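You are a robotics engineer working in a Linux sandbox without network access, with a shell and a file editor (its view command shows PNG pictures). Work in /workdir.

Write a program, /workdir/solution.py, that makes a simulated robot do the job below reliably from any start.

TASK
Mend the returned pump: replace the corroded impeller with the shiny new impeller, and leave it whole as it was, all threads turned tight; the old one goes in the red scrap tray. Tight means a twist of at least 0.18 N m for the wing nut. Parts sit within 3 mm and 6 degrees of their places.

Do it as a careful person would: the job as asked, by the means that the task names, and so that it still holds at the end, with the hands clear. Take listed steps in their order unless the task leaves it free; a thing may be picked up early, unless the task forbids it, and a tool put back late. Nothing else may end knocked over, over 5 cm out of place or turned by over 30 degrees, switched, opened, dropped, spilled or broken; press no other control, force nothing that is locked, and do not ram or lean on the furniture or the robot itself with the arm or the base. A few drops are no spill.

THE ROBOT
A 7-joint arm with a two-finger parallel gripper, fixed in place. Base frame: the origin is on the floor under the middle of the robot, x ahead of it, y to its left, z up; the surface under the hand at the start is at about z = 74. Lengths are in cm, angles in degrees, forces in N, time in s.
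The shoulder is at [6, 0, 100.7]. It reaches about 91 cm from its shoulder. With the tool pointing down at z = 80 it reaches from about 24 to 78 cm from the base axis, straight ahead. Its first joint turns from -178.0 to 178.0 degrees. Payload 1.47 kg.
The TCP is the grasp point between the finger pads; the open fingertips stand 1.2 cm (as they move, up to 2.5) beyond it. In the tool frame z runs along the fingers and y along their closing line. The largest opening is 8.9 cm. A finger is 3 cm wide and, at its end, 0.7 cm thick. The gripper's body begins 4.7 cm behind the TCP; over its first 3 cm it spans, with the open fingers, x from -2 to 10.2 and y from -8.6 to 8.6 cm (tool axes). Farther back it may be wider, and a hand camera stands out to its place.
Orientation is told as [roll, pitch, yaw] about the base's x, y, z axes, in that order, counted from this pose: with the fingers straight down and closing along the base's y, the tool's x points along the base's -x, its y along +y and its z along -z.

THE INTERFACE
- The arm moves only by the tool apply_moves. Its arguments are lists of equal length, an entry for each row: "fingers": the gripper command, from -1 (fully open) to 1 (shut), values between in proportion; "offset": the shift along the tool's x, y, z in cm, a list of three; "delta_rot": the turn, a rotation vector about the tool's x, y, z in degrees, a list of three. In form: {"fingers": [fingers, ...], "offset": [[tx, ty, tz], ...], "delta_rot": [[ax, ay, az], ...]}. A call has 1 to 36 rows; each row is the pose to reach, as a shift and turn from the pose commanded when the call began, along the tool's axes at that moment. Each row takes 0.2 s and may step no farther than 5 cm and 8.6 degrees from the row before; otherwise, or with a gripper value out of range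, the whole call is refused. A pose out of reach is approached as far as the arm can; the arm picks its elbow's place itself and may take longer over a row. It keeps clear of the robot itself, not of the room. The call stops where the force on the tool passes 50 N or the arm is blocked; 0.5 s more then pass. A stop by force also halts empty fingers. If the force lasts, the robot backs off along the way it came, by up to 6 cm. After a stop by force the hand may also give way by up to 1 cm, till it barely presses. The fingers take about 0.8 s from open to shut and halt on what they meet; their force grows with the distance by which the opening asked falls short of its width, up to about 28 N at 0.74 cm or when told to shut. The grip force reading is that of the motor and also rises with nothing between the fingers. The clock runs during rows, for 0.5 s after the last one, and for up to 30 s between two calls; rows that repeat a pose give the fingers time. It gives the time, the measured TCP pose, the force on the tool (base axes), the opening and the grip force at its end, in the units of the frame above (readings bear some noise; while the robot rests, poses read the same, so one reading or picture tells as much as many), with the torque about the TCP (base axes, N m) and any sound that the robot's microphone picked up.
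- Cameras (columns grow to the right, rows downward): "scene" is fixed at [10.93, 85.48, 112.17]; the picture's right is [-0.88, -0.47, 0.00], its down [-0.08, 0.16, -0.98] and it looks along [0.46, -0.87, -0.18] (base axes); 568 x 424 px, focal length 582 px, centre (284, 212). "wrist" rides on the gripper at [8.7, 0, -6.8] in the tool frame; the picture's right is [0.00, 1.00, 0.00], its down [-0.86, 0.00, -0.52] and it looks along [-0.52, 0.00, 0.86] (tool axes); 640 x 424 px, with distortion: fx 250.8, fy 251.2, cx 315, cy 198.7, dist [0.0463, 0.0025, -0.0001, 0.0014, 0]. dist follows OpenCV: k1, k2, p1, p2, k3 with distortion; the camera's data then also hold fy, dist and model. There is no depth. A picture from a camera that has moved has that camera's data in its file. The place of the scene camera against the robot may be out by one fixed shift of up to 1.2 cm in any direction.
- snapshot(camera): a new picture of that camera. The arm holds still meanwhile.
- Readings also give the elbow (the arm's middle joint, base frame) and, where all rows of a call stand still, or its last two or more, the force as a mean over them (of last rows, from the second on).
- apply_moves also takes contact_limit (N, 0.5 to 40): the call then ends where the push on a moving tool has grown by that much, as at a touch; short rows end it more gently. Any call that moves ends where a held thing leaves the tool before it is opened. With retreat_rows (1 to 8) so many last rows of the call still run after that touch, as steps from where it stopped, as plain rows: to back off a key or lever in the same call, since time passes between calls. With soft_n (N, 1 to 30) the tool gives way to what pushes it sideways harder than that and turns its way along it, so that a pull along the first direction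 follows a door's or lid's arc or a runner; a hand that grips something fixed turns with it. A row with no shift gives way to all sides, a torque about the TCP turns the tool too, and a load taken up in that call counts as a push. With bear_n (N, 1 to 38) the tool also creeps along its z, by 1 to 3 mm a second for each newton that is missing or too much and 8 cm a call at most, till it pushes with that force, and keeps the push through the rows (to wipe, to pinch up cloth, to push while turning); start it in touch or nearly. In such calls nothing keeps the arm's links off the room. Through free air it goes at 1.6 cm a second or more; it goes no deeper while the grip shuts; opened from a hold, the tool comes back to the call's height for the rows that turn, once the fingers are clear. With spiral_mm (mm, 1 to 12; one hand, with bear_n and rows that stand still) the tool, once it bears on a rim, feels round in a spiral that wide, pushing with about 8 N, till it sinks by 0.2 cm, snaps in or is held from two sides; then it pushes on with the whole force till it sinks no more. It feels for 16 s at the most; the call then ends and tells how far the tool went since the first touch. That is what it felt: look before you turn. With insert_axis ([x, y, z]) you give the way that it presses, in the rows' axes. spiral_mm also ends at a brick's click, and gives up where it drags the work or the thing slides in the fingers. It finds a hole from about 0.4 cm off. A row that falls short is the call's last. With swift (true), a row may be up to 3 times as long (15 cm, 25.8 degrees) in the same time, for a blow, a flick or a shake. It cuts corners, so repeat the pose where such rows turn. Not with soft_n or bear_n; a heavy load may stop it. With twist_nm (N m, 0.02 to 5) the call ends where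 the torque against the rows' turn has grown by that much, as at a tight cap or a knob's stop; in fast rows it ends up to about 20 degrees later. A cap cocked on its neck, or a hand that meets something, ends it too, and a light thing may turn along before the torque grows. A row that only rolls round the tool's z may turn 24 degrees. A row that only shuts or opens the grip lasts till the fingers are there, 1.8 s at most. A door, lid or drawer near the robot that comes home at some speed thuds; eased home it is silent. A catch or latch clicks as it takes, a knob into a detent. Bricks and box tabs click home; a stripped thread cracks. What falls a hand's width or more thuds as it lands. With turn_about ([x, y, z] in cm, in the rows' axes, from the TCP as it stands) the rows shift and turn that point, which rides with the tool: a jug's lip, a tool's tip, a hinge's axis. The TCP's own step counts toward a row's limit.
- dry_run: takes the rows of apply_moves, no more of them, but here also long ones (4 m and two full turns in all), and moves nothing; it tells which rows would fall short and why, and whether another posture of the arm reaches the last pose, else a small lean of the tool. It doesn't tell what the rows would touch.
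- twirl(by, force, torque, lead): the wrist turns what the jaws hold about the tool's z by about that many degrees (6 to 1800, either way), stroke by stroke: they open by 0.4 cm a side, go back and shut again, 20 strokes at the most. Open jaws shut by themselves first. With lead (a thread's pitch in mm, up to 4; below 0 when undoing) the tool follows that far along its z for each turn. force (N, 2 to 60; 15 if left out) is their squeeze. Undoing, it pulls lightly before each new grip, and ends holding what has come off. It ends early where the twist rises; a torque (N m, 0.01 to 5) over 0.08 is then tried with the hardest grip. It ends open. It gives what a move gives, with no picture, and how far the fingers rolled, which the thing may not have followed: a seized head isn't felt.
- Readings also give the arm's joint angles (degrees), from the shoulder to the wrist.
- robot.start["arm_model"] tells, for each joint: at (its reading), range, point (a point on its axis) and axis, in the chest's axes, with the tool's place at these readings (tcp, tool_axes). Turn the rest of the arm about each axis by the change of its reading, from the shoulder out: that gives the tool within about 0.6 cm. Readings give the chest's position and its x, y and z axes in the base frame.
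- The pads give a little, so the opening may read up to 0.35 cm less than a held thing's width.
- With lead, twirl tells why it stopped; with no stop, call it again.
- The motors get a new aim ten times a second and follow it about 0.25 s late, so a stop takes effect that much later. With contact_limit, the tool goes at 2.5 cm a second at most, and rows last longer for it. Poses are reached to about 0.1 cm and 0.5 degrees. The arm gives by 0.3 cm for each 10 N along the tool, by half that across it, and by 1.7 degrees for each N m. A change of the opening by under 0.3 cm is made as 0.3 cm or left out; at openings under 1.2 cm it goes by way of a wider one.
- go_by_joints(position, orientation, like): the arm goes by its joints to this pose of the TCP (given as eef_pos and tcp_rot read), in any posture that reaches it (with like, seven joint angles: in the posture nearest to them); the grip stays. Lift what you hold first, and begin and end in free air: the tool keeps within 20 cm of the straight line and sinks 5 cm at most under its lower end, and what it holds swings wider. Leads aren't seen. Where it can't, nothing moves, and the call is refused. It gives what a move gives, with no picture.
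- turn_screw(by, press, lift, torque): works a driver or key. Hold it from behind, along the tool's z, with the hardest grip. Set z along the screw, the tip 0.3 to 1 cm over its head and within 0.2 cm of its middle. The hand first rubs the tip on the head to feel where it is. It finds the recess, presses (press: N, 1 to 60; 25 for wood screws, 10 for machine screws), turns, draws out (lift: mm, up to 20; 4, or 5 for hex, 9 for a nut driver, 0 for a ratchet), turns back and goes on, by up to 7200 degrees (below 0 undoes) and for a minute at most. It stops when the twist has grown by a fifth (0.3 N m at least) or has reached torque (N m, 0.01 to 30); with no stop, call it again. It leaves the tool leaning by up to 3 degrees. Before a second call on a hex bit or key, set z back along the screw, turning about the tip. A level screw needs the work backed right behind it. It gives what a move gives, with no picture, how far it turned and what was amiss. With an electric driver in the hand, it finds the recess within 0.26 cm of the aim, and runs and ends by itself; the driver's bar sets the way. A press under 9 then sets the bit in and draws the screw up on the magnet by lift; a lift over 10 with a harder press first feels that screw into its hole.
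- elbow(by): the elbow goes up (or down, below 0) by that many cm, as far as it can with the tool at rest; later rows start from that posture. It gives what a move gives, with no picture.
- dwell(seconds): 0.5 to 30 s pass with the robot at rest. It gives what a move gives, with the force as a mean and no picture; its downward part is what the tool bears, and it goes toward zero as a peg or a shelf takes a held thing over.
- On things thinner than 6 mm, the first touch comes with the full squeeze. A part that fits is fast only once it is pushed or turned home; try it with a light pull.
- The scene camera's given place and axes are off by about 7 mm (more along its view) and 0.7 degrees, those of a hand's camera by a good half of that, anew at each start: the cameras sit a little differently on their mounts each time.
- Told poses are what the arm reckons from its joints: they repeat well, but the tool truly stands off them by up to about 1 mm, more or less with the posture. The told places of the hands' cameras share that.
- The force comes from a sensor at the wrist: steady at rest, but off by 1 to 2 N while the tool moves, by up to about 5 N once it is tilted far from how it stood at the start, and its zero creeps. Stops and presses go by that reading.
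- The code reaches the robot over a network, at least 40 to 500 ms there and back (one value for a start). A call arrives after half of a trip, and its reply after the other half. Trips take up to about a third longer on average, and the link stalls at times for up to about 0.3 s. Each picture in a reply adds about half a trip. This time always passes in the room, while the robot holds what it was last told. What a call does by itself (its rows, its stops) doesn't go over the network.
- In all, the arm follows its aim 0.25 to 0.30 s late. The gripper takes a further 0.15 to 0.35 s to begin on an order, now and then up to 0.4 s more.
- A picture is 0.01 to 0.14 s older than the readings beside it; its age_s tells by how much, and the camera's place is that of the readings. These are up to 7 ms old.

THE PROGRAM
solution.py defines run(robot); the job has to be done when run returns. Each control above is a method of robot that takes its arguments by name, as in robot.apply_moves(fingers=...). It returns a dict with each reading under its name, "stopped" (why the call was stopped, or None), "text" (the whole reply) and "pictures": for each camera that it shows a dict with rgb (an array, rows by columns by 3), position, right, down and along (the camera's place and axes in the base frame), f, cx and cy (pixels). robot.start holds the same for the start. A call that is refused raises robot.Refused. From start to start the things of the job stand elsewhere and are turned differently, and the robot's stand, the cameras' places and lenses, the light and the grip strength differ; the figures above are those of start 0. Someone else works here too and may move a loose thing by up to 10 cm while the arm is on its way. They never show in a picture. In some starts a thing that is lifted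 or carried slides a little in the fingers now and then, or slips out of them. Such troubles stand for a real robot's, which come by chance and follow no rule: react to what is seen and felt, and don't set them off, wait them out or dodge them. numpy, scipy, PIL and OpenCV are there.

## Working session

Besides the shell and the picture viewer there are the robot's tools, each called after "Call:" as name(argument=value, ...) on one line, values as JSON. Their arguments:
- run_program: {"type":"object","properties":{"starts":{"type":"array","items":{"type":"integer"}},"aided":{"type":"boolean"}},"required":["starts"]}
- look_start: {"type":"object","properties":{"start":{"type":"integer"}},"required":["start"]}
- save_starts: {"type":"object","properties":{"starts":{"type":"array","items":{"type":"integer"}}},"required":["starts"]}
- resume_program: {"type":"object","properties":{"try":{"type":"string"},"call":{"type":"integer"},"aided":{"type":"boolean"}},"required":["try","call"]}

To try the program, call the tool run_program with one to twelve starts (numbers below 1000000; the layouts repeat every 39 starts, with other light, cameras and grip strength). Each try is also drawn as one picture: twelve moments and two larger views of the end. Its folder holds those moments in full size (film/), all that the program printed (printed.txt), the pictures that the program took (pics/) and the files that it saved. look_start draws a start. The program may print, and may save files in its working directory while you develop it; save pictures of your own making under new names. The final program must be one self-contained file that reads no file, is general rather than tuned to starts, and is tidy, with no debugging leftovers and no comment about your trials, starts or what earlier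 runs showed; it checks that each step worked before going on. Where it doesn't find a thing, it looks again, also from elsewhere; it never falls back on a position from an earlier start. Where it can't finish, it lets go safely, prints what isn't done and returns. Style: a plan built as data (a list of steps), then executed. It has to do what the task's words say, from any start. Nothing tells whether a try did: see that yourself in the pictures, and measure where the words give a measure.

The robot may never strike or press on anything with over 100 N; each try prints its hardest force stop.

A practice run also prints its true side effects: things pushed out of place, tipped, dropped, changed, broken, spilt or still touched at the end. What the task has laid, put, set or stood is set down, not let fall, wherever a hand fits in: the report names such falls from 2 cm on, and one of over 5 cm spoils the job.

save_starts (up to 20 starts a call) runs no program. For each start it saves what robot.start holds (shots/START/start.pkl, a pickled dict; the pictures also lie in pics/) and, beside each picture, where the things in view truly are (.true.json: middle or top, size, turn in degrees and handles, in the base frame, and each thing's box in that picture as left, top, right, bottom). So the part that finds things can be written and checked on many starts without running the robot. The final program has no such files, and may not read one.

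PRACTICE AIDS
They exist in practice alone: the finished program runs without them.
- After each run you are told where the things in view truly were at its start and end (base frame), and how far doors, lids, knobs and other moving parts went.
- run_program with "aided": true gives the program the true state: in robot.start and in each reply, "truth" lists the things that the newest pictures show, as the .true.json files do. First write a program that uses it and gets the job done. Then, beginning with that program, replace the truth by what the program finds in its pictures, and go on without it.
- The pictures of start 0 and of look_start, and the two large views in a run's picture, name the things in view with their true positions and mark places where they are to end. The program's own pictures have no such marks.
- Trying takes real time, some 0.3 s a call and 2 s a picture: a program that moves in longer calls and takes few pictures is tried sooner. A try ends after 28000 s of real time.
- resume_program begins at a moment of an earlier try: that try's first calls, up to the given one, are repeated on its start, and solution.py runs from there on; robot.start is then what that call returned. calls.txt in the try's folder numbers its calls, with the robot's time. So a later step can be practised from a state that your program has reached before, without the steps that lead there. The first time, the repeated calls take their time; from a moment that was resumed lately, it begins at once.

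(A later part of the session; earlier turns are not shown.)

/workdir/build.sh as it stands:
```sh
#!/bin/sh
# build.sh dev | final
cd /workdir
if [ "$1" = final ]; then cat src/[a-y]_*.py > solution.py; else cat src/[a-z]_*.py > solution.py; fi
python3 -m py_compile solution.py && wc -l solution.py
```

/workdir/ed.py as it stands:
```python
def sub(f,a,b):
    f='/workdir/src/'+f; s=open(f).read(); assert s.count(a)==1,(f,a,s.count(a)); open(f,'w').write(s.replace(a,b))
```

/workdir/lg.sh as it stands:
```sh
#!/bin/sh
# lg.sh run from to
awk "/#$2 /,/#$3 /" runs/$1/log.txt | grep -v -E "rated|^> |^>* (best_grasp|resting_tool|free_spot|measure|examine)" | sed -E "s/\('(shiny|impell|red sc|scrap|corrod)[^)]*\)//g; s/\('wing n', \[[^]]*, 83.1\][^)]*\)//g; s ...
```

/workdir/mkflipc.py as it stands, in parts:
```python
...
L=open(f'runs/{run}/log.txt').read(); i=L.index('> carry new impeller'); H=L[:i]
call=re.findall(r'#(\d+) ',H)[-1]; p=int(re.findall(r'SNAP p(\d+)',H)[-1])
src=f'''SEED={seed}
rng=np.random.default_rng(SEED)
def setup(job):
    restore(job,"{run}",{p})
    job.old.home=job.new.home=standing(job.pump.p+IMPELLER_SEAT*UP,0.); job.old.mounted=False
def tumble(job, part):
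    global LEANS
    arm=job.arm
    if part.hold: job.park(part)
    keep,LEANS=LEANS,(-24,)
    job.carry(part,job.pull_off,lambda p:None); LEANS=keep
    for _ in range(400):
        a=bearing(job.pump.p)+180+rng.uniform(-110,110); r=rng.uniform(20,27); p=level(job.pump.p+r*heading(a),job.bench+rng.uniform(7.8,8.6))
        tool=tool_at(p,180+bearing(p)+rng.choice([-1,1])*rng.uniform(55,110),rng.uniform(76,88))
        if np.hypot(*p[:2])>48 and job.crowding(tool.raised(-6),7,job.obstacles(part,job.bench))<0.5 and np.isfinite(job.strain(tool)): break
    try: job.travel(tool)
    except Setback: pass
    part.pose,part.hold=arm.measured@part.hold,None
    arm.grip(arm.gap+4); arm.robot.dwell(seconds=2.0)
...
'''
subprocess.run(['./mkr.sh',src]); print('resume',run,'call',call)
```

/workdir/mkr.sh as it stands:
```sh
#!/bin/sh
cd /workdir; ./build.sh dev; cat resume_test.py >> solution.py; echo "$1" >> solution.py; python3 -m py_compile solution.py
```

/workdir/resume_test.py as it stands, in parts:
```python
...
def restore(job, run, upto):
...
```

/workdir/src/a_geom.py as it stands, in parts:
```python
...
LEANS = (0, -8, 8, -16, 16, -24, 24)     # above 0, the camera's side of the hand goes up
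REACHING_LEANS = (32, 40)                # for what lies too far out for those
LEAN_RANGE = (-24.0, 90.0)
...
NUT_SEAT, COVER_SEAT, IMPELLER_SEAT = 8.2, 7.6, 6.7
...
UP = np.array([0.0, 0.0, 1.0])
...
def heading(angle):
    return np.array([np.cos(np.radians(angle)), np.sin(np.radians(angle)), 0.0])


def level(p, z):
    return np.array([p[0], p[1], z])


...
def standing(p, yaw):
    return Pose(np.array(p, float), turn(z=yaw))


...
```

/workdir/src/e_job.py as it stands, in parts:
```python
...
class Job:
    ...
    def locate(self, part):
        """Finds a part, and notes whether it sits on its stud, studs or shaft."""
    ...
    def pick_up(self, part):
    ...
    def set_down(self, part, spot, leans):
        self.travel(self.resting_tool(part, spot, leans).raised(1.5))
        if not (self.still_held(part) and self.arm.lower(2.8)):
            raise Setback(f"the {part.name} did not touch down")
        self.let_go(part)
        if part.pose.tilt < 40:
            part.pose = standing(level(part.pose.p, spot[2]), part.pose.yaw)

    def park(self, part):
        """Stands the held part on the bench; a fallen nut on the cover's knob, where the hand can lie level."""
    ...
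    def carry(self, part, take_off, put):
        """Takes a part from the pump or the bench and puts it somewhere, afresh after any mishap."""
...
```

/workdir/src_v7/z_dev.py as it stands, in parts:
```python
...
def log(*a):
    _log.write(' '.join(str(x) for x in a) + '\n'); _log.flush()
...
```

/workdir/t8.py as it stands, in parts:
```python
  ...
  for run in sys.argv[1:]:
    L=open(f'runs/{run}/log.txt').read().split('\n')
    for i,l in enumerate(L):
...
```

```bash
cd /workdir && grep -n -E "hexagon_yaw -?[0-9]|<<< offer|<+ probe|fit_impeller" runs/040_start77/log.txt | cut -c1-110; python3 - <<'E'
import glob,re
for f in sorted(glob.glob('runs/0[24]*_start*/log.txt')):
    L=open(f).read()
    if 'find_pump' not in L or '> carry new impeller' not in L: continue
    h=re.search(r'\n<< hexagon_yaw (\S+)',L)
    if not h: continue
    S=L[L.index('> carry new impeller'):]
    a=[round((float(x)-float(h[1])+30)%60-30,1) for x in re.findall(r'\n<<< hexagon_yaw (\S+)',S)]
    print(f[5:16].replace('_start','/'),a,end='; ')
E
```

```text
37:<<< probe 84.04
397:<< probe 82.84
404:<< hexagon_yaw -15.43
472:<<<< hexagon_yaw -23.17
547:<<<< hexagon_yaw -15.92
556:>> fit_impeller new impeller
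561:<<< offer P(50.79,-44.06,84.13 y-120.6 t0.2) P(53.40,-31.55,73.94 y-15.9 t0.0)
582:<<< probe 82.81
589:<<< hexagon_yaw -10.36
614:<<< probe 82.82
621:<<< hexagon_yaw -10.90
646:<<< probe 82.81
653:<<< hexagon_yaw -10.95
677:<<< probe 82.81
684:<<< hexagon_yaw -9.79
700:!! fit_impeller Setback('the new impeller does not go home')
742:>> fit_impeller new impeller
745:<<< offer P(50.78,-44.07,84.14 y49.2 t0.1) P(50.82,-44.02,80.68 y-15.4 t0.0)
766:<<< probe 82.85
773:<<< hexagon_yaw -14.96
806:<<< offer P(50.84,-44.00,85.17 y-135.0 t0.2) P(50.75,-18.01,73.94 y40.5 t0.0)
817:<<< probe 84.04
022/12 [-1.2]; 022/13 [-0.6]; 022/14 [2.3]; 022/15 [2.9]; 022/16 [4.9, -0.9]; 022/17 [-0.3]; 022/18 [1.0]; 022/19 [-1.5]; 022/31 [-4.5, -3.1]; 022/36 [5.5, 3.1]; 022/37 [-1.0]; 022/38 [0.2]; 023/39 [-3.3]; 023/40 [-2.7]; 023/41 [-5.5, 4.2, -2.0]; 023/42 [-3.9, -3.6, -3.1]; 023/43 [-0.1]; 023/44 [4.5, -3.0]; 023/45 [-6.9, -2.1]; 023/46 [4.0, -1.7]; 023/47 [-0.2]; 023/48 [1.7]; 023/49 [-5.8, 1.9]; 023/50 [-2.4]; 025/51 [-2.8]; 025/52 [0.2]; 025/53 [0.4]; 025/54 [5.8, 0.3]; 025/55 [5.1, 0.8]; 025/56 [-6.1, -1.1]; 025/57 [-0.0]; 025/58 [4.6, 2.2]; 025/59 [-5.5, -0.6]; 025/60 [7.8, -1.4]; 025/61 [0.9]; 025/62 [-2.3]; 026/63 [-6.7, -0.6]; 026/64 [6.0, -0.1]; 026/65 [0.7]; 026/66 [-5.4, 1.0]; 026/67 [0.8]; 026/68 [0.3]; 026/69 [-0.5]; 026/70 [0.8]; 026/71 [2.8]; 026/72 [-1.5]; 026/73 [6.6, -0.2]; 026/74 []; 040/75 [4.5, -0.5]; 040/76 [-0.0]; 040/77 [5.1, 4.5, 4.5, 5.6, 0.5]; 040/78 [0.4]; 040/79 []; 040/80 [-7.1, 2.8]; 040/81 [-4.3, -4.1, -2.8]; 040/82 [5.9, 3.0]; 040/83 [-4.7, 4.3, -3.5, 2.5]; 040/84 [2.0]; 040/85 [1.1]; 040/86 [-1.0]; 
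```

```bash
cd /workdir && python3 - <<'E'
from ed import sub
sub('a_geom.py','REACHING_LEANS = (32, 40)                #','REACHING_LEANS = (32, 38, 44)            #')
E
./lg.sh 040_start86 560 640 170 | sed -E 's/ J \[[^]]*\]//; s/ E [0-9]+//' | grep -E "^[<>!]|STOP|bear|SNAP|cl:" | cut -c1-200 | head -64
```

```text
 #561 apply 17 {cl: 5} [40.86, -38.47, 81.46] [0.0, -0.2, -134.6] F [-1.1, -0.6, 0.0] T 0.0 gap 2.2 0.1 
 #562 SNAP p046
<<< measure True P(40.85,-38.34,74.05 y-135.0 t0.0)
 #563 apply 5 {cl: 5} [40.87, -38.48, 79.83] [0.0, -0.1, -134.6] F [-0.7, -0.6, 0.1] T 0.0 gap 2.2 0.0 
 #565 apply 6 {cl: 5} [40.87, -38.27, 77.54] [0.0, -0.2, -134.6] F [-0.8, -0.3, 0.0] T 0.0 gap 2.2 0.1 
>>> close_on wing nut 3 0.33
>>> lift wing nut 3
>> screw_on wing nut 3
 #570 apply 6 {cl: 5} [56.8, -41.59, 87.56] [0.2, -0.2, -101.2] F [-1.0, -0.7, -0.1] T 0.0 gap 0.32 25.2 
 #572 apply 27 {cl: 2} [56.72, -41.87, 86.58] [0.2, -0.1, -101.3] F [-0.9, -1.1, -0.1] T -0.02 gap 0.32 25.6 STOP row 17 
 #574 apply 5 {'bear_n': 5, 'spiral_mm': 3} [56.68, -41.86, 86.58] [1.1, -0.3, -100.6] F [-0.8, -1.6, 0.1] T -0.01 gap 0.32 25.6 STO
!! screw_on Setback('the wing nut 3 did not go onto its stud')
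>> recover wing nut 3
 #576 apply 10 {cl: 15} [56.7, -41.87, 89.06] [1.1, -0.3, -100.6] F [-0.9, -0.8, -0.5] T 0.0 gap 0.32 25.6 
>> park wing nut 3
<<< free_spot [ 40.75 -38.29 74.05] P(40.85,-38.34,74.05 y-135.0 t0.0)
>>> set_down wing nut 3 [ 40.75 -38.29 74.05] [-0.20]
<<<< resting_tool P(40.81,-38.25,77.54 y-150.0 t0.2) P(40.85,-38.34,74.05 y-135.0 t0.0)
 #578 apply 23 {cl: 5} [40.81, -38.26, 79.05] [0.1, -0.2, -150.0] F [-0.6, -0.7, 0.2] T 0.01 gap 0.32 25.5 
 #579 apply 24 {cl: 2.5} [40.86, -38.3, 77.77] [0.1, -0.2, -150.0] F [-1.0, -0.7, 0.4] T 0.0 gap 0.32 25.1 STOP row 14 
>>>> let_go wing nut 3
 #582 SNAP p047
<<< measure True P(41.06,-38.32,74.05 y-150.2 t0.0)
>> locate wing nut 3
 #585 SNAP p048
 #588 SNAP p049
<<<< fit_part [0.88,P(41.01,-38.37,74.05 y30.0 t0.0)]
<<< examine True P(41.01,-38.37,74.05 y-150.0 t0.0)
>> pick_up wing nut 3
<<< best_grasp G(P(41.01,-38.37,77.55 y30.0 t0.0) w0.3 d0.0 lean0) P(41.01,-38.37,74.05 y-150.0 t0.0)
 #592 apply 17 {cl: 5} [40.99, -38.38, 81.53] [0.2, 0.0, 30.0] F [-0.6, -1.1, -0.5] T 0.0 gap 2.2 0.1 
 #593 SNAP p050
<<< measure True P(41.02,-38.37,74.05 y-150.5 t0.0)
 #594 apply 5 {cl: 5} [41.04, -38.4, 79.88] [0.3, 0.0, 29.6] F [-0.5, -0.6, -0.3] T 0.01 gap 2.2 0.1 
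 #595 apply 6 {cl: 5} [41.03, -38.36, 77.57] [0.3, 0.0, 29.6] F [-0.9, -1.1, -0.1] T 0.01 gap 2.2 0.0 
>>> close_on wing nut 3 0.33
>>> lift wing nut 3
>> screw_on wing nut 3
 #600 apply 5 {cl: 5} [56.76, -41.82, 87.58] [0.2, -0.1, -101.5] F [-0.4, -1.0, 0.2] T 0.01 gap 0.32 25.5 
 #601 apply 27 {cl: 2} [56.74, -41.88, 86.6] [0.2, 0.0, -101.6] F [-0.6, -1.3, -0.1] T -0.02 gap 0.32 25.3 STOP row 17 
 #603 apply 5 {'bear_n': 5, 'spiral_mm': 3} [56.7, -41.87, 86.59] [1.2, -0.2, -101.3] F [-1.0, -1.4, 0.3] T -0.01 gap 0.32 25.6 STO
!! screw_on Setback('the wing nut 3 did not go onto its stud')
>> recover wing nut 3
 #605 apply 10 {cl: 15} [56.75, -41.88, 89.05] [1.2, -0.1, -101.3] F [-0.6, -0.8, -0.3] T 0.0 gap 0.32 25.1 
>> park wing nut 3
<<< free_spot [ 40.75 -38.29 74.05] P(41.02,-38.37,74.05 y-150.5 t0.0)
>>> set_down wing nut 3 [ 40.75 -38.29 74.05] [0.00]
<<<< resting_tool P(40.74,-38.29,77.57 y-150.0 t0.0) P(41.02,-38.37,74.05 y-150.5 t0.0)
 #607 apply 22 {cl: 5} [40.74, -38.33, 79.02] [-0.1, 0.1, -149.8] F [-0.5, -0.6, 0.0] T 0.0 gap 0.32 25.8 
 #608 apply 24 {cl: 2.5} [40.75, -38.38, 77.79] [-0.1, 0.1, -149.8] F [-0.7, -0.7, 0.1] T 0.0 gap 0.32 25.7 STOP row 14 
>>>> let_go wing nut 3
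 #611 SNAP p051
<<< measure True P(40.97,-38.37,74.05 y29.9 t0.0)
>> locate wing nut 3
 #614 SNAP p052
 #616 SNAP p053
<<<< fit_part [0.88,P(40.96,-38.39,74.05 y30.1 t0.0)]
<<< examine True P(40.96,-38.39,74.05 y30.1 t0.0)
>> pick_up wing nut 3
<<< best_grasp G(P(40.96,-38.39,77.55 y30.1 t0.0) w0.3 d0.0 lean0) P(40.96,-38.39,74.05 y30.1 t0.0)
 #619 apply 17 {cl: 5} [40.99, -38.4, 81.52] [0.2, -0.2, 30.1] F [-0.5, -0.7, 0.0] T 0.01 gap 2.2 0.1 
 #620 SNAP p054
<<< measure True P(40.93,-38.41,74.05 y30.0 t0.0)
 #621 apply 5 {cl: 5} [40.93, -38.44, 79.82] [0.1, -0.2, 30.1] F [-0.3, -0.8, -0.1] T 0.01 gap 2.2 0.0 
```

```bash
cd /workdir && grep -E "#(574|603|62[5-9]|63[0-3]) " runs/040_start86/log.txt | sed -E 's/ J \[[^]]*\]//; s/ E [0-9]+//; s/  +/ /g' | cut -c1-330; echo; grep -c "did not go onto its stud'" runs/0[24]*_start*/log.txt | grep -v ":0" ; python3 - <<'E'
import glob,re,numpy as np
d=[]
for f in sorted(glob.glob('runs/0[24]*_start*/log.txt')):
    L=open(f).read()
    if 'find_pump' not in L or f<'runs/023': continue
    b=float(re.search(r'<<< probe (\S+)',L)[1])-10.1
    for m in re.finditer(r">> screw_on wing nut \d\n(?:(?!>>).*\n)*?.*\{'contact_limit': 2\}.*\n.*?\[[-\d.]+, [-\d.]+, ([\d.]+)\]",L):
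        d.append(float(m[1])-b-12.3)
d=np.array(d); print(len(d),np.histogram(d,np.arange(-0.3,0.7,0.05)))
E
```

```text
 #574 apply 5 {'bear_n': 5, 'spiral_mm': 3} t 1233.7 [56.68, -41.86, 86.58] [1.1, -0.3, -100.6] F [-0.8, -1.6, 0.1] T -0.01 gap 0.32 25.6 STOP row 5: it sank and bears again, or is held from t ['the tool went since the first touch: [-0.04, 0.01, 0.0]']
 #603 apply 5 {'bear_n': 5, 'spiral_mm': 3} t 1304.2 [56.7, -41.87, 86.59] [1.2, -0.2, -101.3] F [-1.0, -1.4, 0.3] T -0.01 gap 0.32 25.6 STOP row 5: it sank and bears again, or is held from t ['the tool went since the first touch: [-0.04, 0.01, 0.0]']
 #625 apply 4 t 1351.2 [40.92, -38.43, 89.53] [0.2, -0.2, 30.1] F [-0.5, -0.4, -0.3] T 0.0 gap 0.32 25.4 
 #626 apply 30 t 1358.1 [56.72, -41.87, 89.56] [0.1, -0.2, -101.7] F [-0.4, -0.6, -0.3] T 0.01 gap 0.32 25.1 
 #627 apply 6 {'contact_limit': 5} t 1360.3 [56.72, -41.87, 87.53] [0.0, -0.2, -101.8] F [-0.4, -0.5, -0.3] T 0.0 gap 0.32 25.2 
 #628 apply 27 {'contact_limit': 2} t 1365.3 [56.75, -41.84, 86.35] [0.0, -0.2, -101.8] F [-1.2, -0.5, 0.3] T 0.01 gap 0.32 25.1 STOP row 21: the force on the tool changed by as much 
 #629 apply 2 t 1366.7 [56.75, -41.84, 86.35] [0.0, -0.2, -101.8] F [-1.2, -0.9, -0.2] T 0.01 gap 0.32 25.3 
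 #630 apply 2 t 1368.0 [56.75, -41.84, 86.35] [0.0, -0.2, -101.7] F [-1.1, -0.5, 1.6] T 0.01 gap 0.32 25.9 
 #631 apply 10 {'twist_nm': 0.25} t 1371.2 [56.77, -41.77, 86.29] [0.0, -0.4, 53.7] F [0.8, 0.8, 0.9] T 0.0 gap 0.32 25.5 
 #632 apply 1 t 1372.9 [56.74, -41.88, 86.28] [0.5, -0.4, 53.7] F [0.0, -0.5, -0.3] T 0.01 gap 3.8 0.0 
 #633 apply 8 t 1375.4 [56.78, -41.89, 86.23] [0.3, -0.3, -126.4] F [-0.6, -0.6, -0.5] T 0.0 gap 3.8 0.1 

runs/025_start56/log.txt:1
runs/026_start73/log.txt:1
runs/040_start86/log.txt:2
142 (array([ 0,  0,  0,  0,  3, 32, 21,  7,  2, 15, 30, 17,  7,  6,  1,  1,  0,
        0,  0]), array([-3.00000000e-01, -2.50000000e-01, -2.00000000e-01, -1.50000000e-01,
       -1.00000000e-01, -5.00000000e-02, -5.55111512e-17,  5.00000000e-02,
        1.00000000e-01,  1.50000000e-01,  2.00000000e-01,  2.50000000e-01,
        3.00000000e-01,  3.50000000e-01,  4.00000000e-01,  4.50000000e-01,
        5.00000000e-01,  5.50000000e-01,  6.00000000e-01,  6.50000000e-01]))
```

```bash
cd /workdir && cat > mkfar.py <<'E'
import re,sys,subprocess
run='026_start72'
L=open(f'runs/{run}/log.txt').read(); i=L.index('> carry new impeller'); H=L[:i]
call=re.findall(r'#(\d+) ',H)[-1]; p=int(re.findall(r'SNAP p(\d+)',H)[-1])
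src=f'''SEED=1
def setup(job):
    restore(job,"{run}",{p})
    job.old.home=job.new.home=standing(job.pump.p+IMPELLER_SEAT*UP,0.); job.old.mounted=False
def far(job, part, r, a):
    global LEANS, REACHING_LEANS
    arm=job.arm
    if part.hold: job.park(part)
    keep=LEANS,REACHING_LEANS; LEANS,REACHING_LEANS=(),(44,)
    job.locate(part); job.pick_up(part); LEANS,REACHING_LEANS=keep
    job.set_down(part,level(r*heading(a),job.bench),[44])
    log('DROP',part.name,f'r={{r:.1f}}')
    job.carry(part,job.pull_off,lambda p:None)
    log('RECOVERED',part.name)
def STEPS(job, drop, first): return [("r",setup,(job,))]+[("t",far,(job,job.new,r,a)) for r,a in ((88,8),(90.5,10),(92,12),(93,10))]+[("p",job.park,(job.new,))]+[("t",far,(job,job.cover,r,a)) for r,a in ((88,10),(91,12))]
'''
subprocess.run(['./mkr.sh',src]); print('resume',run,'call',call)
E
python3 mkfar.py
```

```text
1587 solution.py
resume 026_start72 call 339
```

Call:
resume_program(try="026_start72", call=339, aided=true)

```text
start 72: the program ran to its end; ended at 1152 s after 280 calls; force stops 0; side effects: none; picture: runs/041_start72/film.png
truly, at the start (base frame, cm): shiny new impeller middle [53.3, -15.3, 75.1], turned 155.0 degrees; impeller cover middle [61.1, -5.0, 82.8], turned -90.0 degrees; wing nut middle [64.7, -9.6, 83.1], turned -90.0 degrees; wing nut middle [64.7, -0.4, 83.1], turned -90.0 degrees; wing nut middle [56.7, -5.0, 83.1], turned -90.0 degrees; scrap top [63.0, -29.0, 74.4], turned -87.0 degrees
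truly, at the end (base frame, cm): shiny new impeller middle [63.7, 20.1, 75.1], turned 28.0 degrees; impeller cover middle [41.8, -6.8, 75.3], turned -100.0 degrees; wing nut middle [58.7, 12.1, 74.9], turned 105.0 degrees; wing nut middle [67.7, 11.6, 74.9], turned 105.0 degrees; wing nut middle [51.2, 8.6, 74.9], turned 105.0 degrees; corroded impeller middle [62.2, -28.6, 75.5], turned -145.0 degrees; scrap top [63.0, -29.0, 74.4], turned -87.0 degrees
Stopped at 't': the place for the new impeller cannot be reached.
Not done: t; p; t; t.
```

```bash
cd /workdir && python3 dd.py 041 20; grep -E "^!" runs/041_start72/log.txt | head; grep -c "out of reach" runs/041_start72/log.txt
```

```text
041_start72
   D0 new impeller r=88.0 -> r=30.4 z=1.1 tilt=0 p003 fit0.95/z-0.1/t0 G(t148,w2.2) park fit0.98/z-0.1/t0 G(t0,w2.2) OK
   D1 new impeller r=90.5 -> r=34.0 z=1.1 tilt=0 p014 fit0.95/z-0.1/t0 G(t142,w2.2) park fit0.98/z-0.1/t0 G(t0,w2.2) OK
   D2 new impeller r=92.0 -> r=36.9 z=1.1 tilt=0 p025 fit0.96/z-0.1/t0 G(t136,w2.2) park fit0.97/z-0.1/t0 G(t0,w2.2) OK
!! resting_tool Setback('the place for the new impeller cannot be reached')
! set_down Setback('the place for the new impeller cannot be reached')
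!! resting_tool Setback('the place for the new impeller cannot be reached')
! set_down Setback('the place for the new impeller cannot be reached')
!! resting_tool Setback('the place for the new impeller cannot be reached')
! set_down Setback('the place for the new impeller cannot be reached')
11
```

```bash
cd /workdir; grep "out of reach" runs/041_start72/log.txt | sed -E 's/ E [0-9]+//; s/ F \[[^]]*\] T \S+//; s/  +/ /g' | cut -c1-260 | head -11; sed -i 's/((88,8),(90.5,10),(92,12),(93,10))\]+\[("p",job.park,(job.new,))\]/()]/' mkfar.py && python3 mkfar.py
```

```text
 #19 elbow 0 {'by': 15} t 654.8 [86.18, 12.78, 89.9] [0.0, 44.0, 150.1] gap 2.21 28.0 J [29, 60, -28, 56, -13, 36, 59] ['out of reach, approached as far as the arm can: row 1']
 #43 elbow 0 {'by': 15} t 704.4 [66.62, 19.89, 89.81] [0.1, 32.1, -90.0] gap 2.21 28.0 J [1, 33, 9, 88, 31, 57, -98] ['out of reach, approached as far as the arm can: row 1']
 #54 elbow 0 {'by': 15} t 727.3 [66.04, 22.7, 89.54] [-0.1, 0.2, 107.0] gap 3.8 0.2 J [34, 39, -19, 75, 13, 67, 86] ['out of reach, approached as far as the arm can: row 1']
 #77 elbow 0 {'by': 15} t 761.8 [66.23, 19.39, 89.8] [-0.1, 43.9, -90.0] gap 3.8 0.1 J [-6, 34, 14, 90, 42, 59, -108] ['out of reach, approached as far as the arm can: row 1']
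 #88 elbow 0 {'by': 15} t 784.2 [88.0, 15.99, 89.9] [-0.2, 44.1, 164.8] gap 2.21 27.1 J [27, 62, -25, 54, -4, 28, 40] ['out of reach, approached as far as the arm can: row 1']
 #112 elbow 0 {'by': 15} t 834.6 [66.58, 19.65, 89.69] [-0.1, 38.1, -90.1] gap 2.21 28.1 J [-13, 35, 26, 90, 28, 54, -98] ['out of reach, approached as far as the arm can: row 1']
 #145 elbow 0 {'by': 15} t 890.1 [66.76, 19.35, 89.74] [-0.1, 44.1, -90.1] gap 3.75 0.1 J [-11, 36, 21, 89, 37, 57, -105] ['out of reach, approached as far as the arm can: row 1']
 #235 elbow 0 {'by': 15} t 1062.0 [63.34, 20.31, 89.8] [-0.3, 44.2, 164.8] gap 3.75 0.1 J [48, 18, -27, 118, -64, 19, 97] ['out of reach, approached as far as the arm can: row 1']
 #246 elbow 0 {'by': 15} t 1083.7 [63.63, 18.97, 89.76] [0.2, 44.1, -90.0] gap 2.21 28.1 J [-6, 29, 13, 98, 45, 57, -111] ['out of reach, approached as far as the arm can: row 1']
 #257 elbow 0 {'by': 15} t 1106.9 [63.03, 22.24, 89.55] [-0.2, 0.1, 107.2] gap 3.84 0.1 J [32, 31, -15, 86, 8, 62, 88] ['out of reach, approached as far as the arm can: row 1']
 #262 elbow 0 {'by': 15} t 1113.4 [62.74, 20.16, 89.73] [0.2, 44.0, 165.2] gap 3.84 0.0 J [54, 19, -34, 120, -62, 18, 96] ['out of reach, approached as far as the arm can: row 1']
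1587 solution.py
resume 026_start72 call 339
```

Call:
resume_program(try="026_start72", call=339, aided=true)

```text
start 72: the program ran to its end; ended at 877 s after 131 calls; force stops 0; side effects: rw cover is still touched; picture: runs/042_start72/film.png
truly, at the start (base frame, cm): shiny new impeller middle [53.3, -15.3, 75.1], turned 155.0 degrees; impeller cover middle [61.1, -5.0, 82.8], turned -90.0 degrees; wing nut middle [64.7, -9.6, 83.1], turned -90.0 degrees; wing nut middle [64.7, -0.4, 83.1], turned -90.0 degrees; wing nut middle [56.7, -5.0, 83.1], turned -90.0 degrees; scrap top [63.0, -29.0, 74.4], turned -87.0 degrees
truly, at the end (base frame, cm): shiny new impeller middle [53.3, -15.3, 75.1], turned 155.0 degrees; impeller cover middle [48.7, 20.5, 76.7], turned 90.0 degrees; wing nut middle [58.7, 12.1, 74.9], turned 105.0 degrees; wing nut middle [51.2, 8.6, 74.9], turned 105.0 degrees; corroded impeller middle [62.2, -28.6, 75.5], turned -145.0 degrees; scrap top [63.0, -29.0, 74.4], turned -87.0 degrees
The pump is mended.
```

```bash
cd /workdir && python3 dd.py 042 20; grep -E "^!" runs/042_start72/log.txt | head -5
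```

```text
042_start72
   D0 cover r=88.0 -> r=31.1 z=1.3 tilt=0 p003 fit0.91/z-0.1/t0 G(t136,w3.4) park fit0.96/z-0.1/t0 G(t0,w3.4) OK
   D1 cover r=91.0 -> r=35.9 z=1.3 tilt=0 p014 fit0.95/z-0.1/t0 G(t136,w3.4) park fit0.95/z-0.1/t0 G(t0,w3.4) OK
```

```bash
cd /workdir && cp -r src src_v8 && python3 - <<'E'
import glob,re,numpy as np
for f in sorted(glob.glob('runs/0*_start*/log.txt')):
    L=open(f).read()
    for m in re.finditer(r'>+ measure scrap tray\n(?:.*\n){1,5}?<+ measure False P\(([-\d.]+),([-\d.]+)',L):
        n=re.search(r'examine True P\(([-\d.]+),([-\d.]+)',L[m.end():])
        print(f[5:16],n and round(np.hypot(float(m[1])-float(n[1]),float(m[2])-float(n[2])),1),end='; ')
E
./build.sh dev
```

```text
017_start24 0.0; 017_start25 0.2; 017_start26 0.2; 017_start27 0.1; 017_start29 0.1; 017_start32 0.7; 017_start33 0.2; 017_start34 0.5; 1587 solution.py
```

Call:
run_program(starts=[79,87,88,89,90,91,92,93,94,95,96,97], aided=false)

```text
start 79: the program ran to its end; ended at 1313 s after 696 calls; force stops 0; side effects: none; picture: runs/043_start79/film.png
truly, at the start (base frame, cm): shiny new impeller middle [76.1, 24.3, 75.1], turned 118.0 degrees; impeller cover middle [61.2, 15.0, 82.8], turned -90.0 degrees; wing nut middle [64.7, 10.4, 83.1], turned -90.0 degrees; wing nut middle [64.7, 19.6, 83.1], turned -90.0 degrees; wing nut middle [56.7, 15.0, 83.1], turned -90.0 degrees; scrap top [63.0, -9.0, 74.4], turned -87.0 degrees
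truly, at the end (base frame, cm): impeller cover middle [61.2, 15.0, 82.8], turned -90.0 degrees; wing nut middle [64.7, 10.4, 83.1], turned -77.0 degrees; wing nut middle [64.7, 19.6, 83.1], turned 110.0 degrees; wing nut middle [56.7, 15.0, 83.1], turned -71.0 degrees; corroded impeller middle [61.9, -8.9, 75.5], turned -163.0 degrees; scrap top [63.0, -9.0, 74.4], turned -87.0 degrees; red scrap tray middle [63.0, -9.0, 76.0], turned -87.0 degrees; leaflet middle [86.6, -5.8, 87.3], turned -72.0 degrees
The pump is mended.

start 87: the program ran to its end; ended at 1221 s after 685 calls; force stops 0; side effects: none; picture: runs/043_start87/film.png
truly, at the start (base frame, cm): shiny new impeller middle [72.7, -6.5, 75.1], turned -115.0 degrees; impeller cover middle [61.1, -5.0, 82.8], turned -90.0 degrees; wing nut middle [64.6, -9.6, 83.1], turned -90.0 degrees; wing nut middle [64.6, -0.4, 83.1], turned -90.0 degrees; wing nut middle [56.7, -5.0, 83.1], turned -90.0 degrees; scrap top [63.0, -29.0, 74.4], turned -87.0 degrees; red scrap tray middle [63.0, -29.0, 76.0], turned -87.0 degrees
truly, at the end (base frame, cm): impeller cover middle [61.2, -5.1, 82.8], turned -90.0 degrees; wing nut middle [64.6, -9.6, 83.1], turned 106.0 degrees; wing nut middle [64.6, -0.4, 83.1], turned 111.0 degrees; wing nut middle [56.7, -5.0, 83.1], turned 107.0 degrees; corroded impeller middle [62.1, -28.5, 75.5], turned 170.0 degrees; red scrap tray middle [63.0, -29.0, 76.0], turned -87.0 degrees; leaflet middle [88.9, -19.9, 87.3], turned -89.0 degrees
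The pump is mended.

start 88: the program ran to its end; ended at 1476 s after 673 calls; force stops 0; side effects: none; picture: runs/043_start88/film.png
truly, at the start (base frame, cm): shiny new impeller middle [78.8, 13.3, 75.1], turned -67.0 degrees; impeller cover middle [66.2, 5.0, 82.8], turned -90.0 degrees; wing nut middle [69.7, 0.4, 83.1], turned -90.0 degrees; wing nut middle [69.7, 9.6, 83.1], turned -90.0 degrees; wing nut middle [61.7, 5.0, 83.1], turned -90.0 degrees; scrap top [68.0, -19.0, 74.4], turned -87.0 degrees; red scrap tray middle [68.0, -19.0, 76.0], turned -87.0 degrees
truly, at the end (base frame, cm): impeller cover middle [66.2, 5.0, 82.8], turned -90.0 degrees; wing nut middle [69.7, 0.4, 83.1], turned 104.0 degrees; wing nut middle [69.7, 9.6, 83.1], turned 108.0 degrees; wing nut middle [61.7, 5.0, 83.1], turned 104.0 degrees; corroded impeller middle [67.2, -18.9, 75.5], turned -170.0 degrees; scrap top [68.0, -19.0, 74.4], turned -87.0 degrees; red scrap tray middle [68.0, -19.0, 76.0], turned -87.0 degrees
The pump is mended.

start 89: the program ran to its end; ended at 1196 s after 674 calls; force stops 0; side effects: none; picture: runs/043_start89/film.png
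truly, at the start (base frame, cm): shiny new impeller middle [66.9, 21.6, 75.1], turned -71.0 degrees; impeller cover middle [61.1, 0.0, 82.8], turned -90.0 degrees; wing nut middle [64.6, -4.6, 83.1], turned -90.0 degrees; wing nut middle [64.7, 4.6, 83.1], turned -90.0 degrees; wing nut middle [56.7, 0.0, 83.1], turned -90.0 degrees; scrap top [63.0, -24.0, 74.4], turned -87.0 degrees
truly, at the end (base frame, cm): impeller cover middle [61.2, 0.0, 82.8], turned -90.0 degrees; wing nut middle [64.6, -4.6, 83.1], turned 104.0 degrees; wing nut middle [64.7, 4.6, 83.1], turned -71.0 degrees; wing nut middle [56.7, 0.0, 83.1], turned 97.0 degrees; corroded impeller middle [62.2, -23.6, 75.5], turned -90.0 degrees; red scrap tray middle [63.0, -24.0, 76.0], turned -87.0 degrees; leaflet middle [87.7, -8.2, 87.3], turned -104.0 degrees
The pump is mended.

start 90: the program ran to its end; ended at 1295 s after 673 calls; force stops 0; side effects: none; picture: runs/043_start90/film.png
truly, at the start (base frame, cm): shiny new impeller middle [73.1, 8.9, 75.1], turned 98.0 degrees; impeller cover middle [66.1, -5.0, 82.8], turned -90.0 degrees; wing nut middle [69.6, -9.6, 83.1], turned -90.0 degrees; wing nut middle [69.6, -0.4, 83.1], turned -90.0 degrees; wing nut middle [61.7, -5.0, 83.1], turned -90.0 degrees; scrap top [68.0, -29.0, 74.4], turned -87.0 degrees
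truly, at the end (base frame, cm): impeller cover middle [66.2, -5.0, 82.8], turned -90.0 degrees; wing nut middle [69.6, -9.6, 83.1], turned 105.0 degrees; wing nut middle [69.6, -0.4, 83.1], turned -73.0 degrees; wing nut middle [61.7, -5.0, 83.1], turned 90.0 degrees; corroded impeller middle [67.0, -28.6, 75.5], turned -145.0 degrees; red scrap tray middle [68.0, -29.0, 76.0], turned -87.0 degrees
The pump is mended.

start 91: the program ran to its end; ended at 1300 s after 679 calls; force stops 0; side effects: none; picture: runs/043_start91/film.png
truly, at the start (base frame, cm): shiny new impeller middle [52.3, 13.3, 75.1], turned -59.0 degrees; impeller cover middle [66.1, 0.0, 82.8], turned -90.0 degrees; wing nut middle [69.6, -4.6, 83.1], turned -90.0 degrees; wing nut middle [69.7, 4.6, 83.1], turned -90.0 degrees; wing nut middle [61.7, 0.0, 83.1], turned -90.0 degrees; scrap top [68.0, -24.0, 74.4], turned -87.0 degrees
truly, at the end (base frame, cm): impeller cover middle [66.2, 0.0, 82.8], turned -90.0 degrees; wing nut middle [69.6, -4.6, 83.1], turned 98.0 degrees; wing nut middle [69.7, 4.6, 83.1], turned -75.0 degrees; wing nut middle [61.7, 0.0, 83.1], turned 103.0 degrees; corroded impeller middle [67.3, -23.7, 75.5], turned -150.0 degrees; scrap top [68.0, -24.0, 74.4], turned -87.0 degrees; red scrap tray middle [68.0, -24.0, 76.0], turned -87.0 degrees; leaflet middle [90.1, -12.6, 87.3], turned -84.0 degrees
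The pump is mended.

start 92: the program ran to its end; ended at 1328 s after 700 calls; force stops 0; side effects: none; picture: runs/043_start92/film.png
truly, at the start (base frame, cm): shiny new impeller middle [56.9, 20.1, 75.1], turned 169.0 degrees; impeller cover middle [61.1, 0.0, 82.8], turned -90.0 degrees; wing nut middle [64.6, -4.6, 83.1], turned -90.0 degrees; wing nut middle [64.7, 4.6, 83.1], turned -90.0 degrees; wing nut middle [56.7, 0.0, 83.1], turned -90.0 degrees; scrap top [63.0, -24.0, 74.4], turned -87.0 degrees; red scrap tray middle [63.0, -24.0, 76.0], turned -87.0 degrees; leaflet middle [85.7, -22.5, 87.3], turned -94.0 degrees
truly, at the end (base frame, cm): impeller cover middle [61.2, 0.0, 82.8], turned -90.0 degrees; wing nut middle [64.6, -4.6, 83.1], turned 108.0 degrees; wing nut middle [64.7, 4.6, 83.1], turned -69.0 degrees; wing nut middle [56.7, 0.0, 83.1], turned -98.0 degrees; corroded impeller middle [62.0, -23.6, 75.5], turned -150.0 degrees; scrap top [63.0, -24.0, 74.4], turned -87.0 degrees; red scrap tray middle [63.0, -24.0, 76.0], turned -87.0 degrees; leaflet middle [85.7, -22.5, 87.3], turned -94.0 degrees
The pump is mended.

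start 93: the program ran to its end; ended at 2222 s after 1032 calls; force stops 1, the hardest at 50 N; side effects: none; picture: runs/043_start93/film.png
truly, at the start (base frame, cm): shiny new impeller middle [49.8, -2.3, 75.1], turned -106.0 degrees; impeller cover middle [61.1, 0.0, 82.8], turned -90.0 degrees; wing nut middle [64.6, -4.6, 83.1], turned -90.0 degrees; wing nut middle [64.7, 4.6, 83.1], turned -90.0 degrees; wing nut middle [56.7, 0.0, 83.1], turned -90.0 degrees; scrap top [63.0, -24.0, 74.4], turned -87.0 degrees
truly, at the end (base frame, cm): impeller cover middle [61.2, 0.0, 82.8], turned -90.0 degrees; wing nut middle [64.6, -4.6, 83.1], turned 109.0 degrees; wing nut middle [64.7, 4.6, 83.1], turned 109.0 degrees; wing nut middle [56.7, 0.0, 83.1], turned -72.0 degrees; corroded impeller middle [62.2, -23.7, 75.5], turned -165.0 degrees; red scrap tray middle [63.0, -24.0, 76.0], turned -87.0 degrees; leaflet middle [85.1, -8.3, 87.3], turned -103.0 degrees
The pump is mended.

start 94: the program ran to its end; ended at 1218 s after 663 calls; force stops 0; side effects: none; picture: runs/043_start94/film.png
truly, at the start (base frame, cm): shiny new impeller middle [69.1, 27.5, 75.1], turned -15.0 degrees; impeller cover middle [66.2, 15.0, 82.8], turned -90.0 degrees; wing nut middle [69.7, 10.4, 83.1], turned -90.0 degrees; wing nut middle [69.7, 19.6, 83.1], turned -90.0 degrees; wing nut middle [61.7, 15.0, 83.1], turned -90.0 degrees; scrap top [68.0, -9.0, 74.4], turned -87.0 degrees
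truly, at the end (base frame, cm): impeller cover middle [66.2, 14.9, 82.8], turned -90.0 degrees; wing nut middle [69.7, 10.4, 83.1], turned -75.0 degrees; wing nut middle [69.7, 19.6, 83.1], turned -77.0 degrees; wing nut middle [61.7, 15.0, 83.1], turned -76.0 degrees; corroded impeller middle [67.2, -9.0, 75.5], turned -177.0 degrees; scrap top [68.0, -9.0, 74.4], turned -87.0 degrees; red scrap tray middle [68.0, -9.0, 76.0], turned -87.0 degrees; leaflet middle [92.0, 7.2, 87.3], turned -88.0 degrees
The pump is mended.

start 95: the program ran to its end; ended at 1368 s after 653 calls; force stops 0; side effects: none; picture: runs/043_start95/film.png
truly, at the start (base frame, cm): shiny new impeller middle [67.9, 30.4, 75.1], turned 117.0 degrees; impeller cover middle [61.2, 15.0, 82.8], turned -90.0 degrees; wing nut middle [64.7, 10.4, 83.1], turned -90.0 degrees; wing nut middle [64.7, 19.6, 83.1], turned -90.0 degrees; wing nut middle [56.7, 15.0, 83.1], turned -90.0 degrees; scrap top [63.0, -9.0, 74.4], turned -87.0 degrees; red scrap tray middle [63.0, -9.0, 76.0], turned -87.0 degrees
truly, at the end (base frame, cm): impeller cover middle [61.2, 15.1, 82.8], turned -90.0 degrees; wing nut middle [64.7, 10.4, 83.1], turned -78.0 degrees; wing nut middle [64.7, 19.6, 83.1], turned -71.0 degrees; wing nut middle [56.7, 15.0, 83.1], turned -79.0 degrees; corroded impeller middle [62.1, -8.9, 75.5], turned -178.0 degrees; scrap top [63.0, -9.0, 74.4], turned -87.0 degrees; red scrap tray middle [63.0, -9.0, 76.0], turned -87.0 degrees; leaflet middle [88.5, 3.8, 87.3], turned -86.0 degrees
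The pump is mended.

start 96: the program ran to its end; ended at 1432 s after 666 calls; force stops 0; side effects: none; picture: runs/043_start96/film.png
truly, at the start (base frame, cm): shiny new impeller middle [58.6, 10.9, 75.1], turned -163.0 degrees; impeller cover middle [61.1, 0.0, 82.8], turned -90.0 degrees; wing nut middle [64.6, -4.6, 83.1], turned -90.0 degrees; wing nut middle [64.7, 4.6, 83.1], turned -90.0 degrees; wing nut middle [56.7, 0.0, 83.1], turned -90.0 degrees; scrap top [63.0, -24.0, 74.4], turned -87.0 degrees; red scrap tray middle [63.0, -24.0, 76.0], turned -87.0 degrees
truly, at the end (base frame, cm): impeller cover middle [61.2, 0.0, 82.8], turned -90.0 degrees; wing nut middle [64.6, -4.6, 83.1], turned 100.0 degrees; wing nut middle [64.7, 4.6, 83.1], turned 110.0 degrees; wing nut middle [56.7, 0.0, 83.1], turned 101.0 degrees; corroded impeller middle [61.8, -23.6, 75.5], turned -150.0 degrees; scrap top [63.0, -24.0, 74.4], turned -87.0 degrees; red scrap tray middle [63.0, -24.0, 76.0], turned -87.0 degrees
The pump is mended.

start 97: the program ran to its end; ended at 1505 s after 752 calls; force stops 0; side effects: none; picture: runs/043_start97/film.png
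truly, at the start (base frame, cm): shiny new impeller middle [77.7, 10.2, 75.1], turned -147.0 degrees; impeller cover middle [66.1, 0.0, 82.8], turned -90.0 degrees; wing nut middle [69.6, -4.6, 83.1], turned -90.0 degrees; wing nut middle [69.7, 4.6, 83.1], turned -90.0 degrees; wing nut middle [61.7, 0.0, 83.1], turned -90.0 degrees; scrap top [68.0, -24.0, 74.4], turned -87.0 degrees; red scrap tray middle [68.0, -24.0, 76.0], turned -87.0 degrees
truly, at the end (base frame, cm): impeller cover middle [66.2, -0.1, 82.8], turned -90.0 degrees; wing nut middle [69.6, -4.6, 83.1], turned -77.0 degrees; wing nut middle [69.7, 4.6, 83.1], turned 105.0 degrees; wing nut middle [61.7, 0.0, 83.1], turned 104.0 degrees; corroded impeller middle [66.9, -23.7, 75.5], turned -30.0 degrees; scrap top [68.0, -24.1, 74.4], turned -87.0 degrees; red scrap tray middle [68.0, -24.1, 76.0], turned -87.0 degrees
The pump is mended.
```

```bash
cd /workdir; python3 dig.py 043 40 | grep -v " spiral$" | grep -v "measure False" | cut -c1-150 | sed 's/ \. \.\]/]/; s/Setback//'
```

```text
043_start79 The pump is mended.
     [carry wing nut 2] LEFT #184 t 329.1 [47.43, 24.56, 89.47] thud
     [carry wing nut 2] #184 !!! set_down ('a part slipped out of the fingers')
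     [carry new impeller] #341 !! pick_up ('the new impeller is not where it was seen')
043_start87 The pump is mended.
043_start88 The pump is mended.
043_start89 The pump is mended.
043_start90 The pump is mended.
043_start91 The pump is mended.
043_start92 The pump is mended.
     [carry wing nut 2] LEFT #512 t 964.9 [50.65, -12.59, 89.57]
     [carry wing nut 2] #512 !! screw_on ('a part slipped out of the fingers')
     [carry wing nut 2] #525 !! pick_up ('the wing nut 2 is not where it was seen')
043_start93 The pump is mended.
     [carry wing nut 1] LEFT #116 t 228.4 [53.2, 14.07, 89.61] thud
     [carry wing nut 1] #116 !!! set_down ('a part slipped out of the fingers')
     [carry cover] #460 7] STOP row 3: the force on the tool passed its limit at  ['stops so far: 1, the hardest a
     [carry cover] #461 !! fit_cover ('the cover does not go down')
     [carry cover] #471 !! pick_up ('the cover is not where it was seen')
     [carry cover] #501 !! pick_up ('the cover is not where it was seen')
     [carry cover] #538 !! fit_cover ('the cover does not go down')
     [carry cover] #552 !! pick_up ('the hand met something on its way down')
     [carry cover] #563 !! pick_up ('the cover is not where it was seen')
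     [carry cover] #575 !! pick_up ('the cover is not where it was seen')
     [carry cover] #614 !! fit_cover ('the cover does not go down')
     [carry cover] #624 !! pick_up ('the cover is not where it was seen')
     [carry cover] #636 !! pick_up ('the cover is not where it was seen')
     [carry cover] #658 !! pick_up ('the hand met something on its way down')
     [carry cover] #672 !! pick_up ('the hand met something on its way down')
     [carry cover] #683 !! pick_up ('the cover is not where it was seen')
     [carry wing nut 2] #856 !! screw_on ('the wing nut 2 did not go onto its stud')
043_start94 The pump is mended.
043_start95 The pump is mended.
     [carry cover] #364 !! pick_up ('the cover is not where it was seen')
043_start96 The pump is mended.
043_start97 The pump is mended.
     [carry wing nut 3] LEFT #276 t 517.2 [58.24, -11.49, 89.45] thud
     [carry wing nut 3] #276 !!! set_down ('a part slipped out of the fingers')
     [carry wing nut 3] #661 !! screw_on ('the wing nut 3 did not go onto its stud')
```

```bash
cd /workdir && ./lg.sh 043_start93 428 503 175 | sed -E 's/ J \[[^]]*\]//; s/ E [0-9]+//; s/ T -?[0-9.]+//' | grep -E "^[<>!]|STOP|bear|SNAP|cl:|#4[34][0-9]" | cut -c1-140 | head -90
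```

```text
 #428 SNAP p036
<<<< fit_part [0.94,P(69.91,17.94,74.07 y15.3 t0.0)]
<<< examine True P(69.91,17.94,74.07 y15.3 t0.0)
>> pick_up cover
<<< best_grasp G(P(69.91,17.94,77.67 y-134.7 t0.0) w3.4 d0.0 lean0) P(69.91,17.94,74.07 y15.3 t0.0)
 #430 apply 9 [69.89, 17.85, 89.57] [-0.2, -0.1, -134.6] F [-0.1, -0.3, 1.2] gap 5.24 0.1 
 #431 apply 17 {cl: 5} [69.92, 17.89, 81.68] [-0.2, -0.1, -134.6] F [-0.2, -0.3, 1.3] gap 5.24 0.1 
 #432 SNAP p037
<<< measure True P(69.92,17.92,74.07 y15.1 t0.0)
 #433 apply 5 {cl: 5} [69.92, 17.88, 79.94] [-0.2, -0.1, -135.1] F [-0.1, -0.2, 1.2] gap 5.24 0.1 
 #434 apply 6 {cl: 5} [69.92, 17.87, 77.65] [-0.2, -0.1, -135.1] F [-0.3, -0.2, 1.3] gap 5.24 0.2 
>>> close_on cover 3.39
 #435 apply 1 [69.92, 17.88, 77.67] [-0.2, -0.1, -135.1] F [-0.3, 0.6, 1.4] gap 3.4 28.2 
>>> lift cover
 #436 apply 4 [69.96, 17.87, 79.17] [-0.2, -0.1, -135.1] F [-0.2, -0.1, -2.2] gap 3.4 27.8 
>> fit_cover cover
>>> offer cover 1.60
 #437 apply 4 [69.91, 17.91, 89.59] [-0.2, -0.1, -135.1] F [-0.2, -0.2, -1.7] gap 3.4 27.6 
 #438 apply 8 [62.16, -0.16, 89.54] [-0.4, -0.4, -90.3] F [-0.2, -0.1, -2.3] gap 3.4 27.4 
 #439 apply 5 {cl: 5} [62.18, -0.13, 87.61] [0.0, 0.0, -90.3] F [-0.1, -0.3, -2.2] gap 3.4 28.2 
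<<< offer P(62.20,-0.10,85.25 y-90.2 t0.2) P(69.92,17.92,74.07 y15.1 t0.0)
 #440 apply 30 {cl: 5} [62.17, -0.08, 86.59] [-0.1, 0.0, -90.3] F [-0.7, 0.3, -1.9] gap 3.4 28.0 STOP row 13 
 #441 apply 5 {'bear_n': 8, 'spiral_mm': 4} [61.94, -0.07, 84.94] [0.6, 0.4, -86.0] F [12.3, 9.6, 2.7] gap 3.4 27.6 ['the tool wen
>>> let_go cover
 #442 apply 1 [61.95, -0.07, 84.94] [0.5, 0.4, -86.0] F [-0.1, -0.3, 1.3] gap 5.17 0.0 
 #443 apply 4 [61.4, -1.01, 90.63] [-0.2, -0.2, -87.0] F [-0.1, -0.5, 1.4] gap 5.17 0.1 
>>> probe [62.19 -0.06 81.67] 84.17
 #444 apply 1 [61.4, -1.01, 90.6] [-0.3, -0.2, -87.0] F [-0.2, -0.5, 1.3] gap 0.0 22.8 
 #445 apply 5 {cl: 5} [61.65, -0.99, 89.08] [-0.8, -0.5, -91.0] F [-0.3, -0.5, 1.5] gap 0.0 22.7 
 #446 apply 5 {cl: 4} [61.69, -0.98, 87.68] [-0.8, -0.5, -91.0] F [-0.4, -0.5, 1.7] gap 0.0 22.3 STOP row 5 a 
 #447 apply 1 [61.7, -1.0, 88.3] [-0.8, -0.5, -91.0] F [-0.3, -0.4, 1.3] gap 0.0 22.6 
<<< probe 85.22
 #448 apply 9 {cl: 2.5} [61.69, -1.0, 87.62] [-0.8, -0.5, -91.0] F [-0.5, -0.4, 1.8] gap 0.0 22.5 STOP row 9 a 
 #449 apply 5 {'bear_n': 10} [61.79, -1.01, 87.55] [-0.3, -0.5, -91.0] F [-0.5, -0.7, 9.1] gap 0.0 21.8 
>>> probe [62.19 -0.06 81.67] 84.17
 #453 apply 5 {cl: 4} [62.06, -0.01, 87.55] [-0.5, -0.2, -90.0] F [-0.7, -0.5, 2.3] gap 0.0 22.0 STOP row 5 a 
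<<< probe 85.09
 #455 apply 9 {cl: 2.5} [62.05, -0.06, 87.59] [-0.5, -0.2, -90.0] F [-0.4, -0.3, 1.9] gap 0.0 22.2 STOP row 9 a 
 #456 apply 5 {'bear_n': 25} [62.27, -0.03, 87.57] [0.0, -0.3, -90.0] F [-7.3, -0.8, 26.6] gap 0.0 22.2 
>>> probe [62.19 -0.06 81.67] 84.17
 #460 apply 5 {cl: 4} [61.91, -0.11, 87.56] [-0.7, 0.1, -90.0] F [-0.6, -0.3, 2.6] gap 0.0 22.4 STOP row 3: the force on the tool p
<<< probe 85.10
!! fit_cover Setback('the cover does not go down')
>> recover cover
>>> let_go cover
>> locate cover
 #465 SNAP p038
 #467 SNAP p039
<<<< fit_part [0.60,P(62.63,-0.29,80.18 y56.9 t28.6)]
<<< examine True P(62.63,-0.29,80.18 y56.9 t28.6)
>> pick_up cover
<<< best_grasp G(P(61.60,-0.09,84.22 y179.2 t5.1) w3.4 d2.0 lean4) P(62.63,-0.29,80.18 y56.9 t28.6)
 #471 apply 4 {cl: 5} [61.63, -0.11, 88.21] [2.5, 4.6, 179.3] F [-0.1, -0.6, 1.5] gap 5.17 0.1 ['stops so far: 1, the hardest at 50 
 #472 SNAP p040
<<< measure False P(62.63,-0.29,80.18 y56.9 t28.6)
!! pick_up Setback('the cover is not where it was seen')
>> recover cover
>>> let_go cover
>> locate cover
 #477 SNAP p041
 #479 SNAP p042
<<<< fit_part [0.50,P(61.92,0.20,80.37 y61.8 t22.6)]
<<< examine False P(62.63,-0.29,80.18 y56.9 t28.6)
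 #481 SNAP p043
 #483 SNAP p044
 #485 SNAP p045
<<<< fit_part [0.48,P(61.52,-0.80,79.41 y57.6 t31.2)]
<<< examine False P(62.63,-0.29,80.18 y56.9 t28.6)
 #487 SNAP p046
 #489 SNAP p047
 #491 SNAP p048
<<<< fit_part [0.54,P(63.09,-0.14,79.51 y54.1 t38.7)]
<<< examine False P(62.63,-0.29,80.18 y56.9 t28.6)
 #493 SNAP p049
 #495 SNAP p050
 #497 SNAP p051
<<<< fit_part [0.59,P(62.78,0.01,79.96 y54.9 t32.1)]
<<< examine True P(62.78,0.01,79.96 y54.9 t32.1)
>> pick_up cover
<<< best_grasp G(P(61.48,-0.05,83.93 y-166.5 t8.7) w3.4 d2.0 lean8) P(62.78,0.01,79.96 y54.9 t32.1)
 #501 apply 5 {cl: 5} [61.51, -0.05, 87.92] [3.7, 8.1, -165.8] F [0.0, -0.8, 1.7] gap 5.17 0.1 ['stops so far: 1, the hardest at 50
 #502 SNAP p052
<<< measure False P(62.78,0.01,79.96 y54.9 t32.1)
!! pick_up Setback('the cover is not where it was seen')
>> recover cover
>>> let_go cover
```

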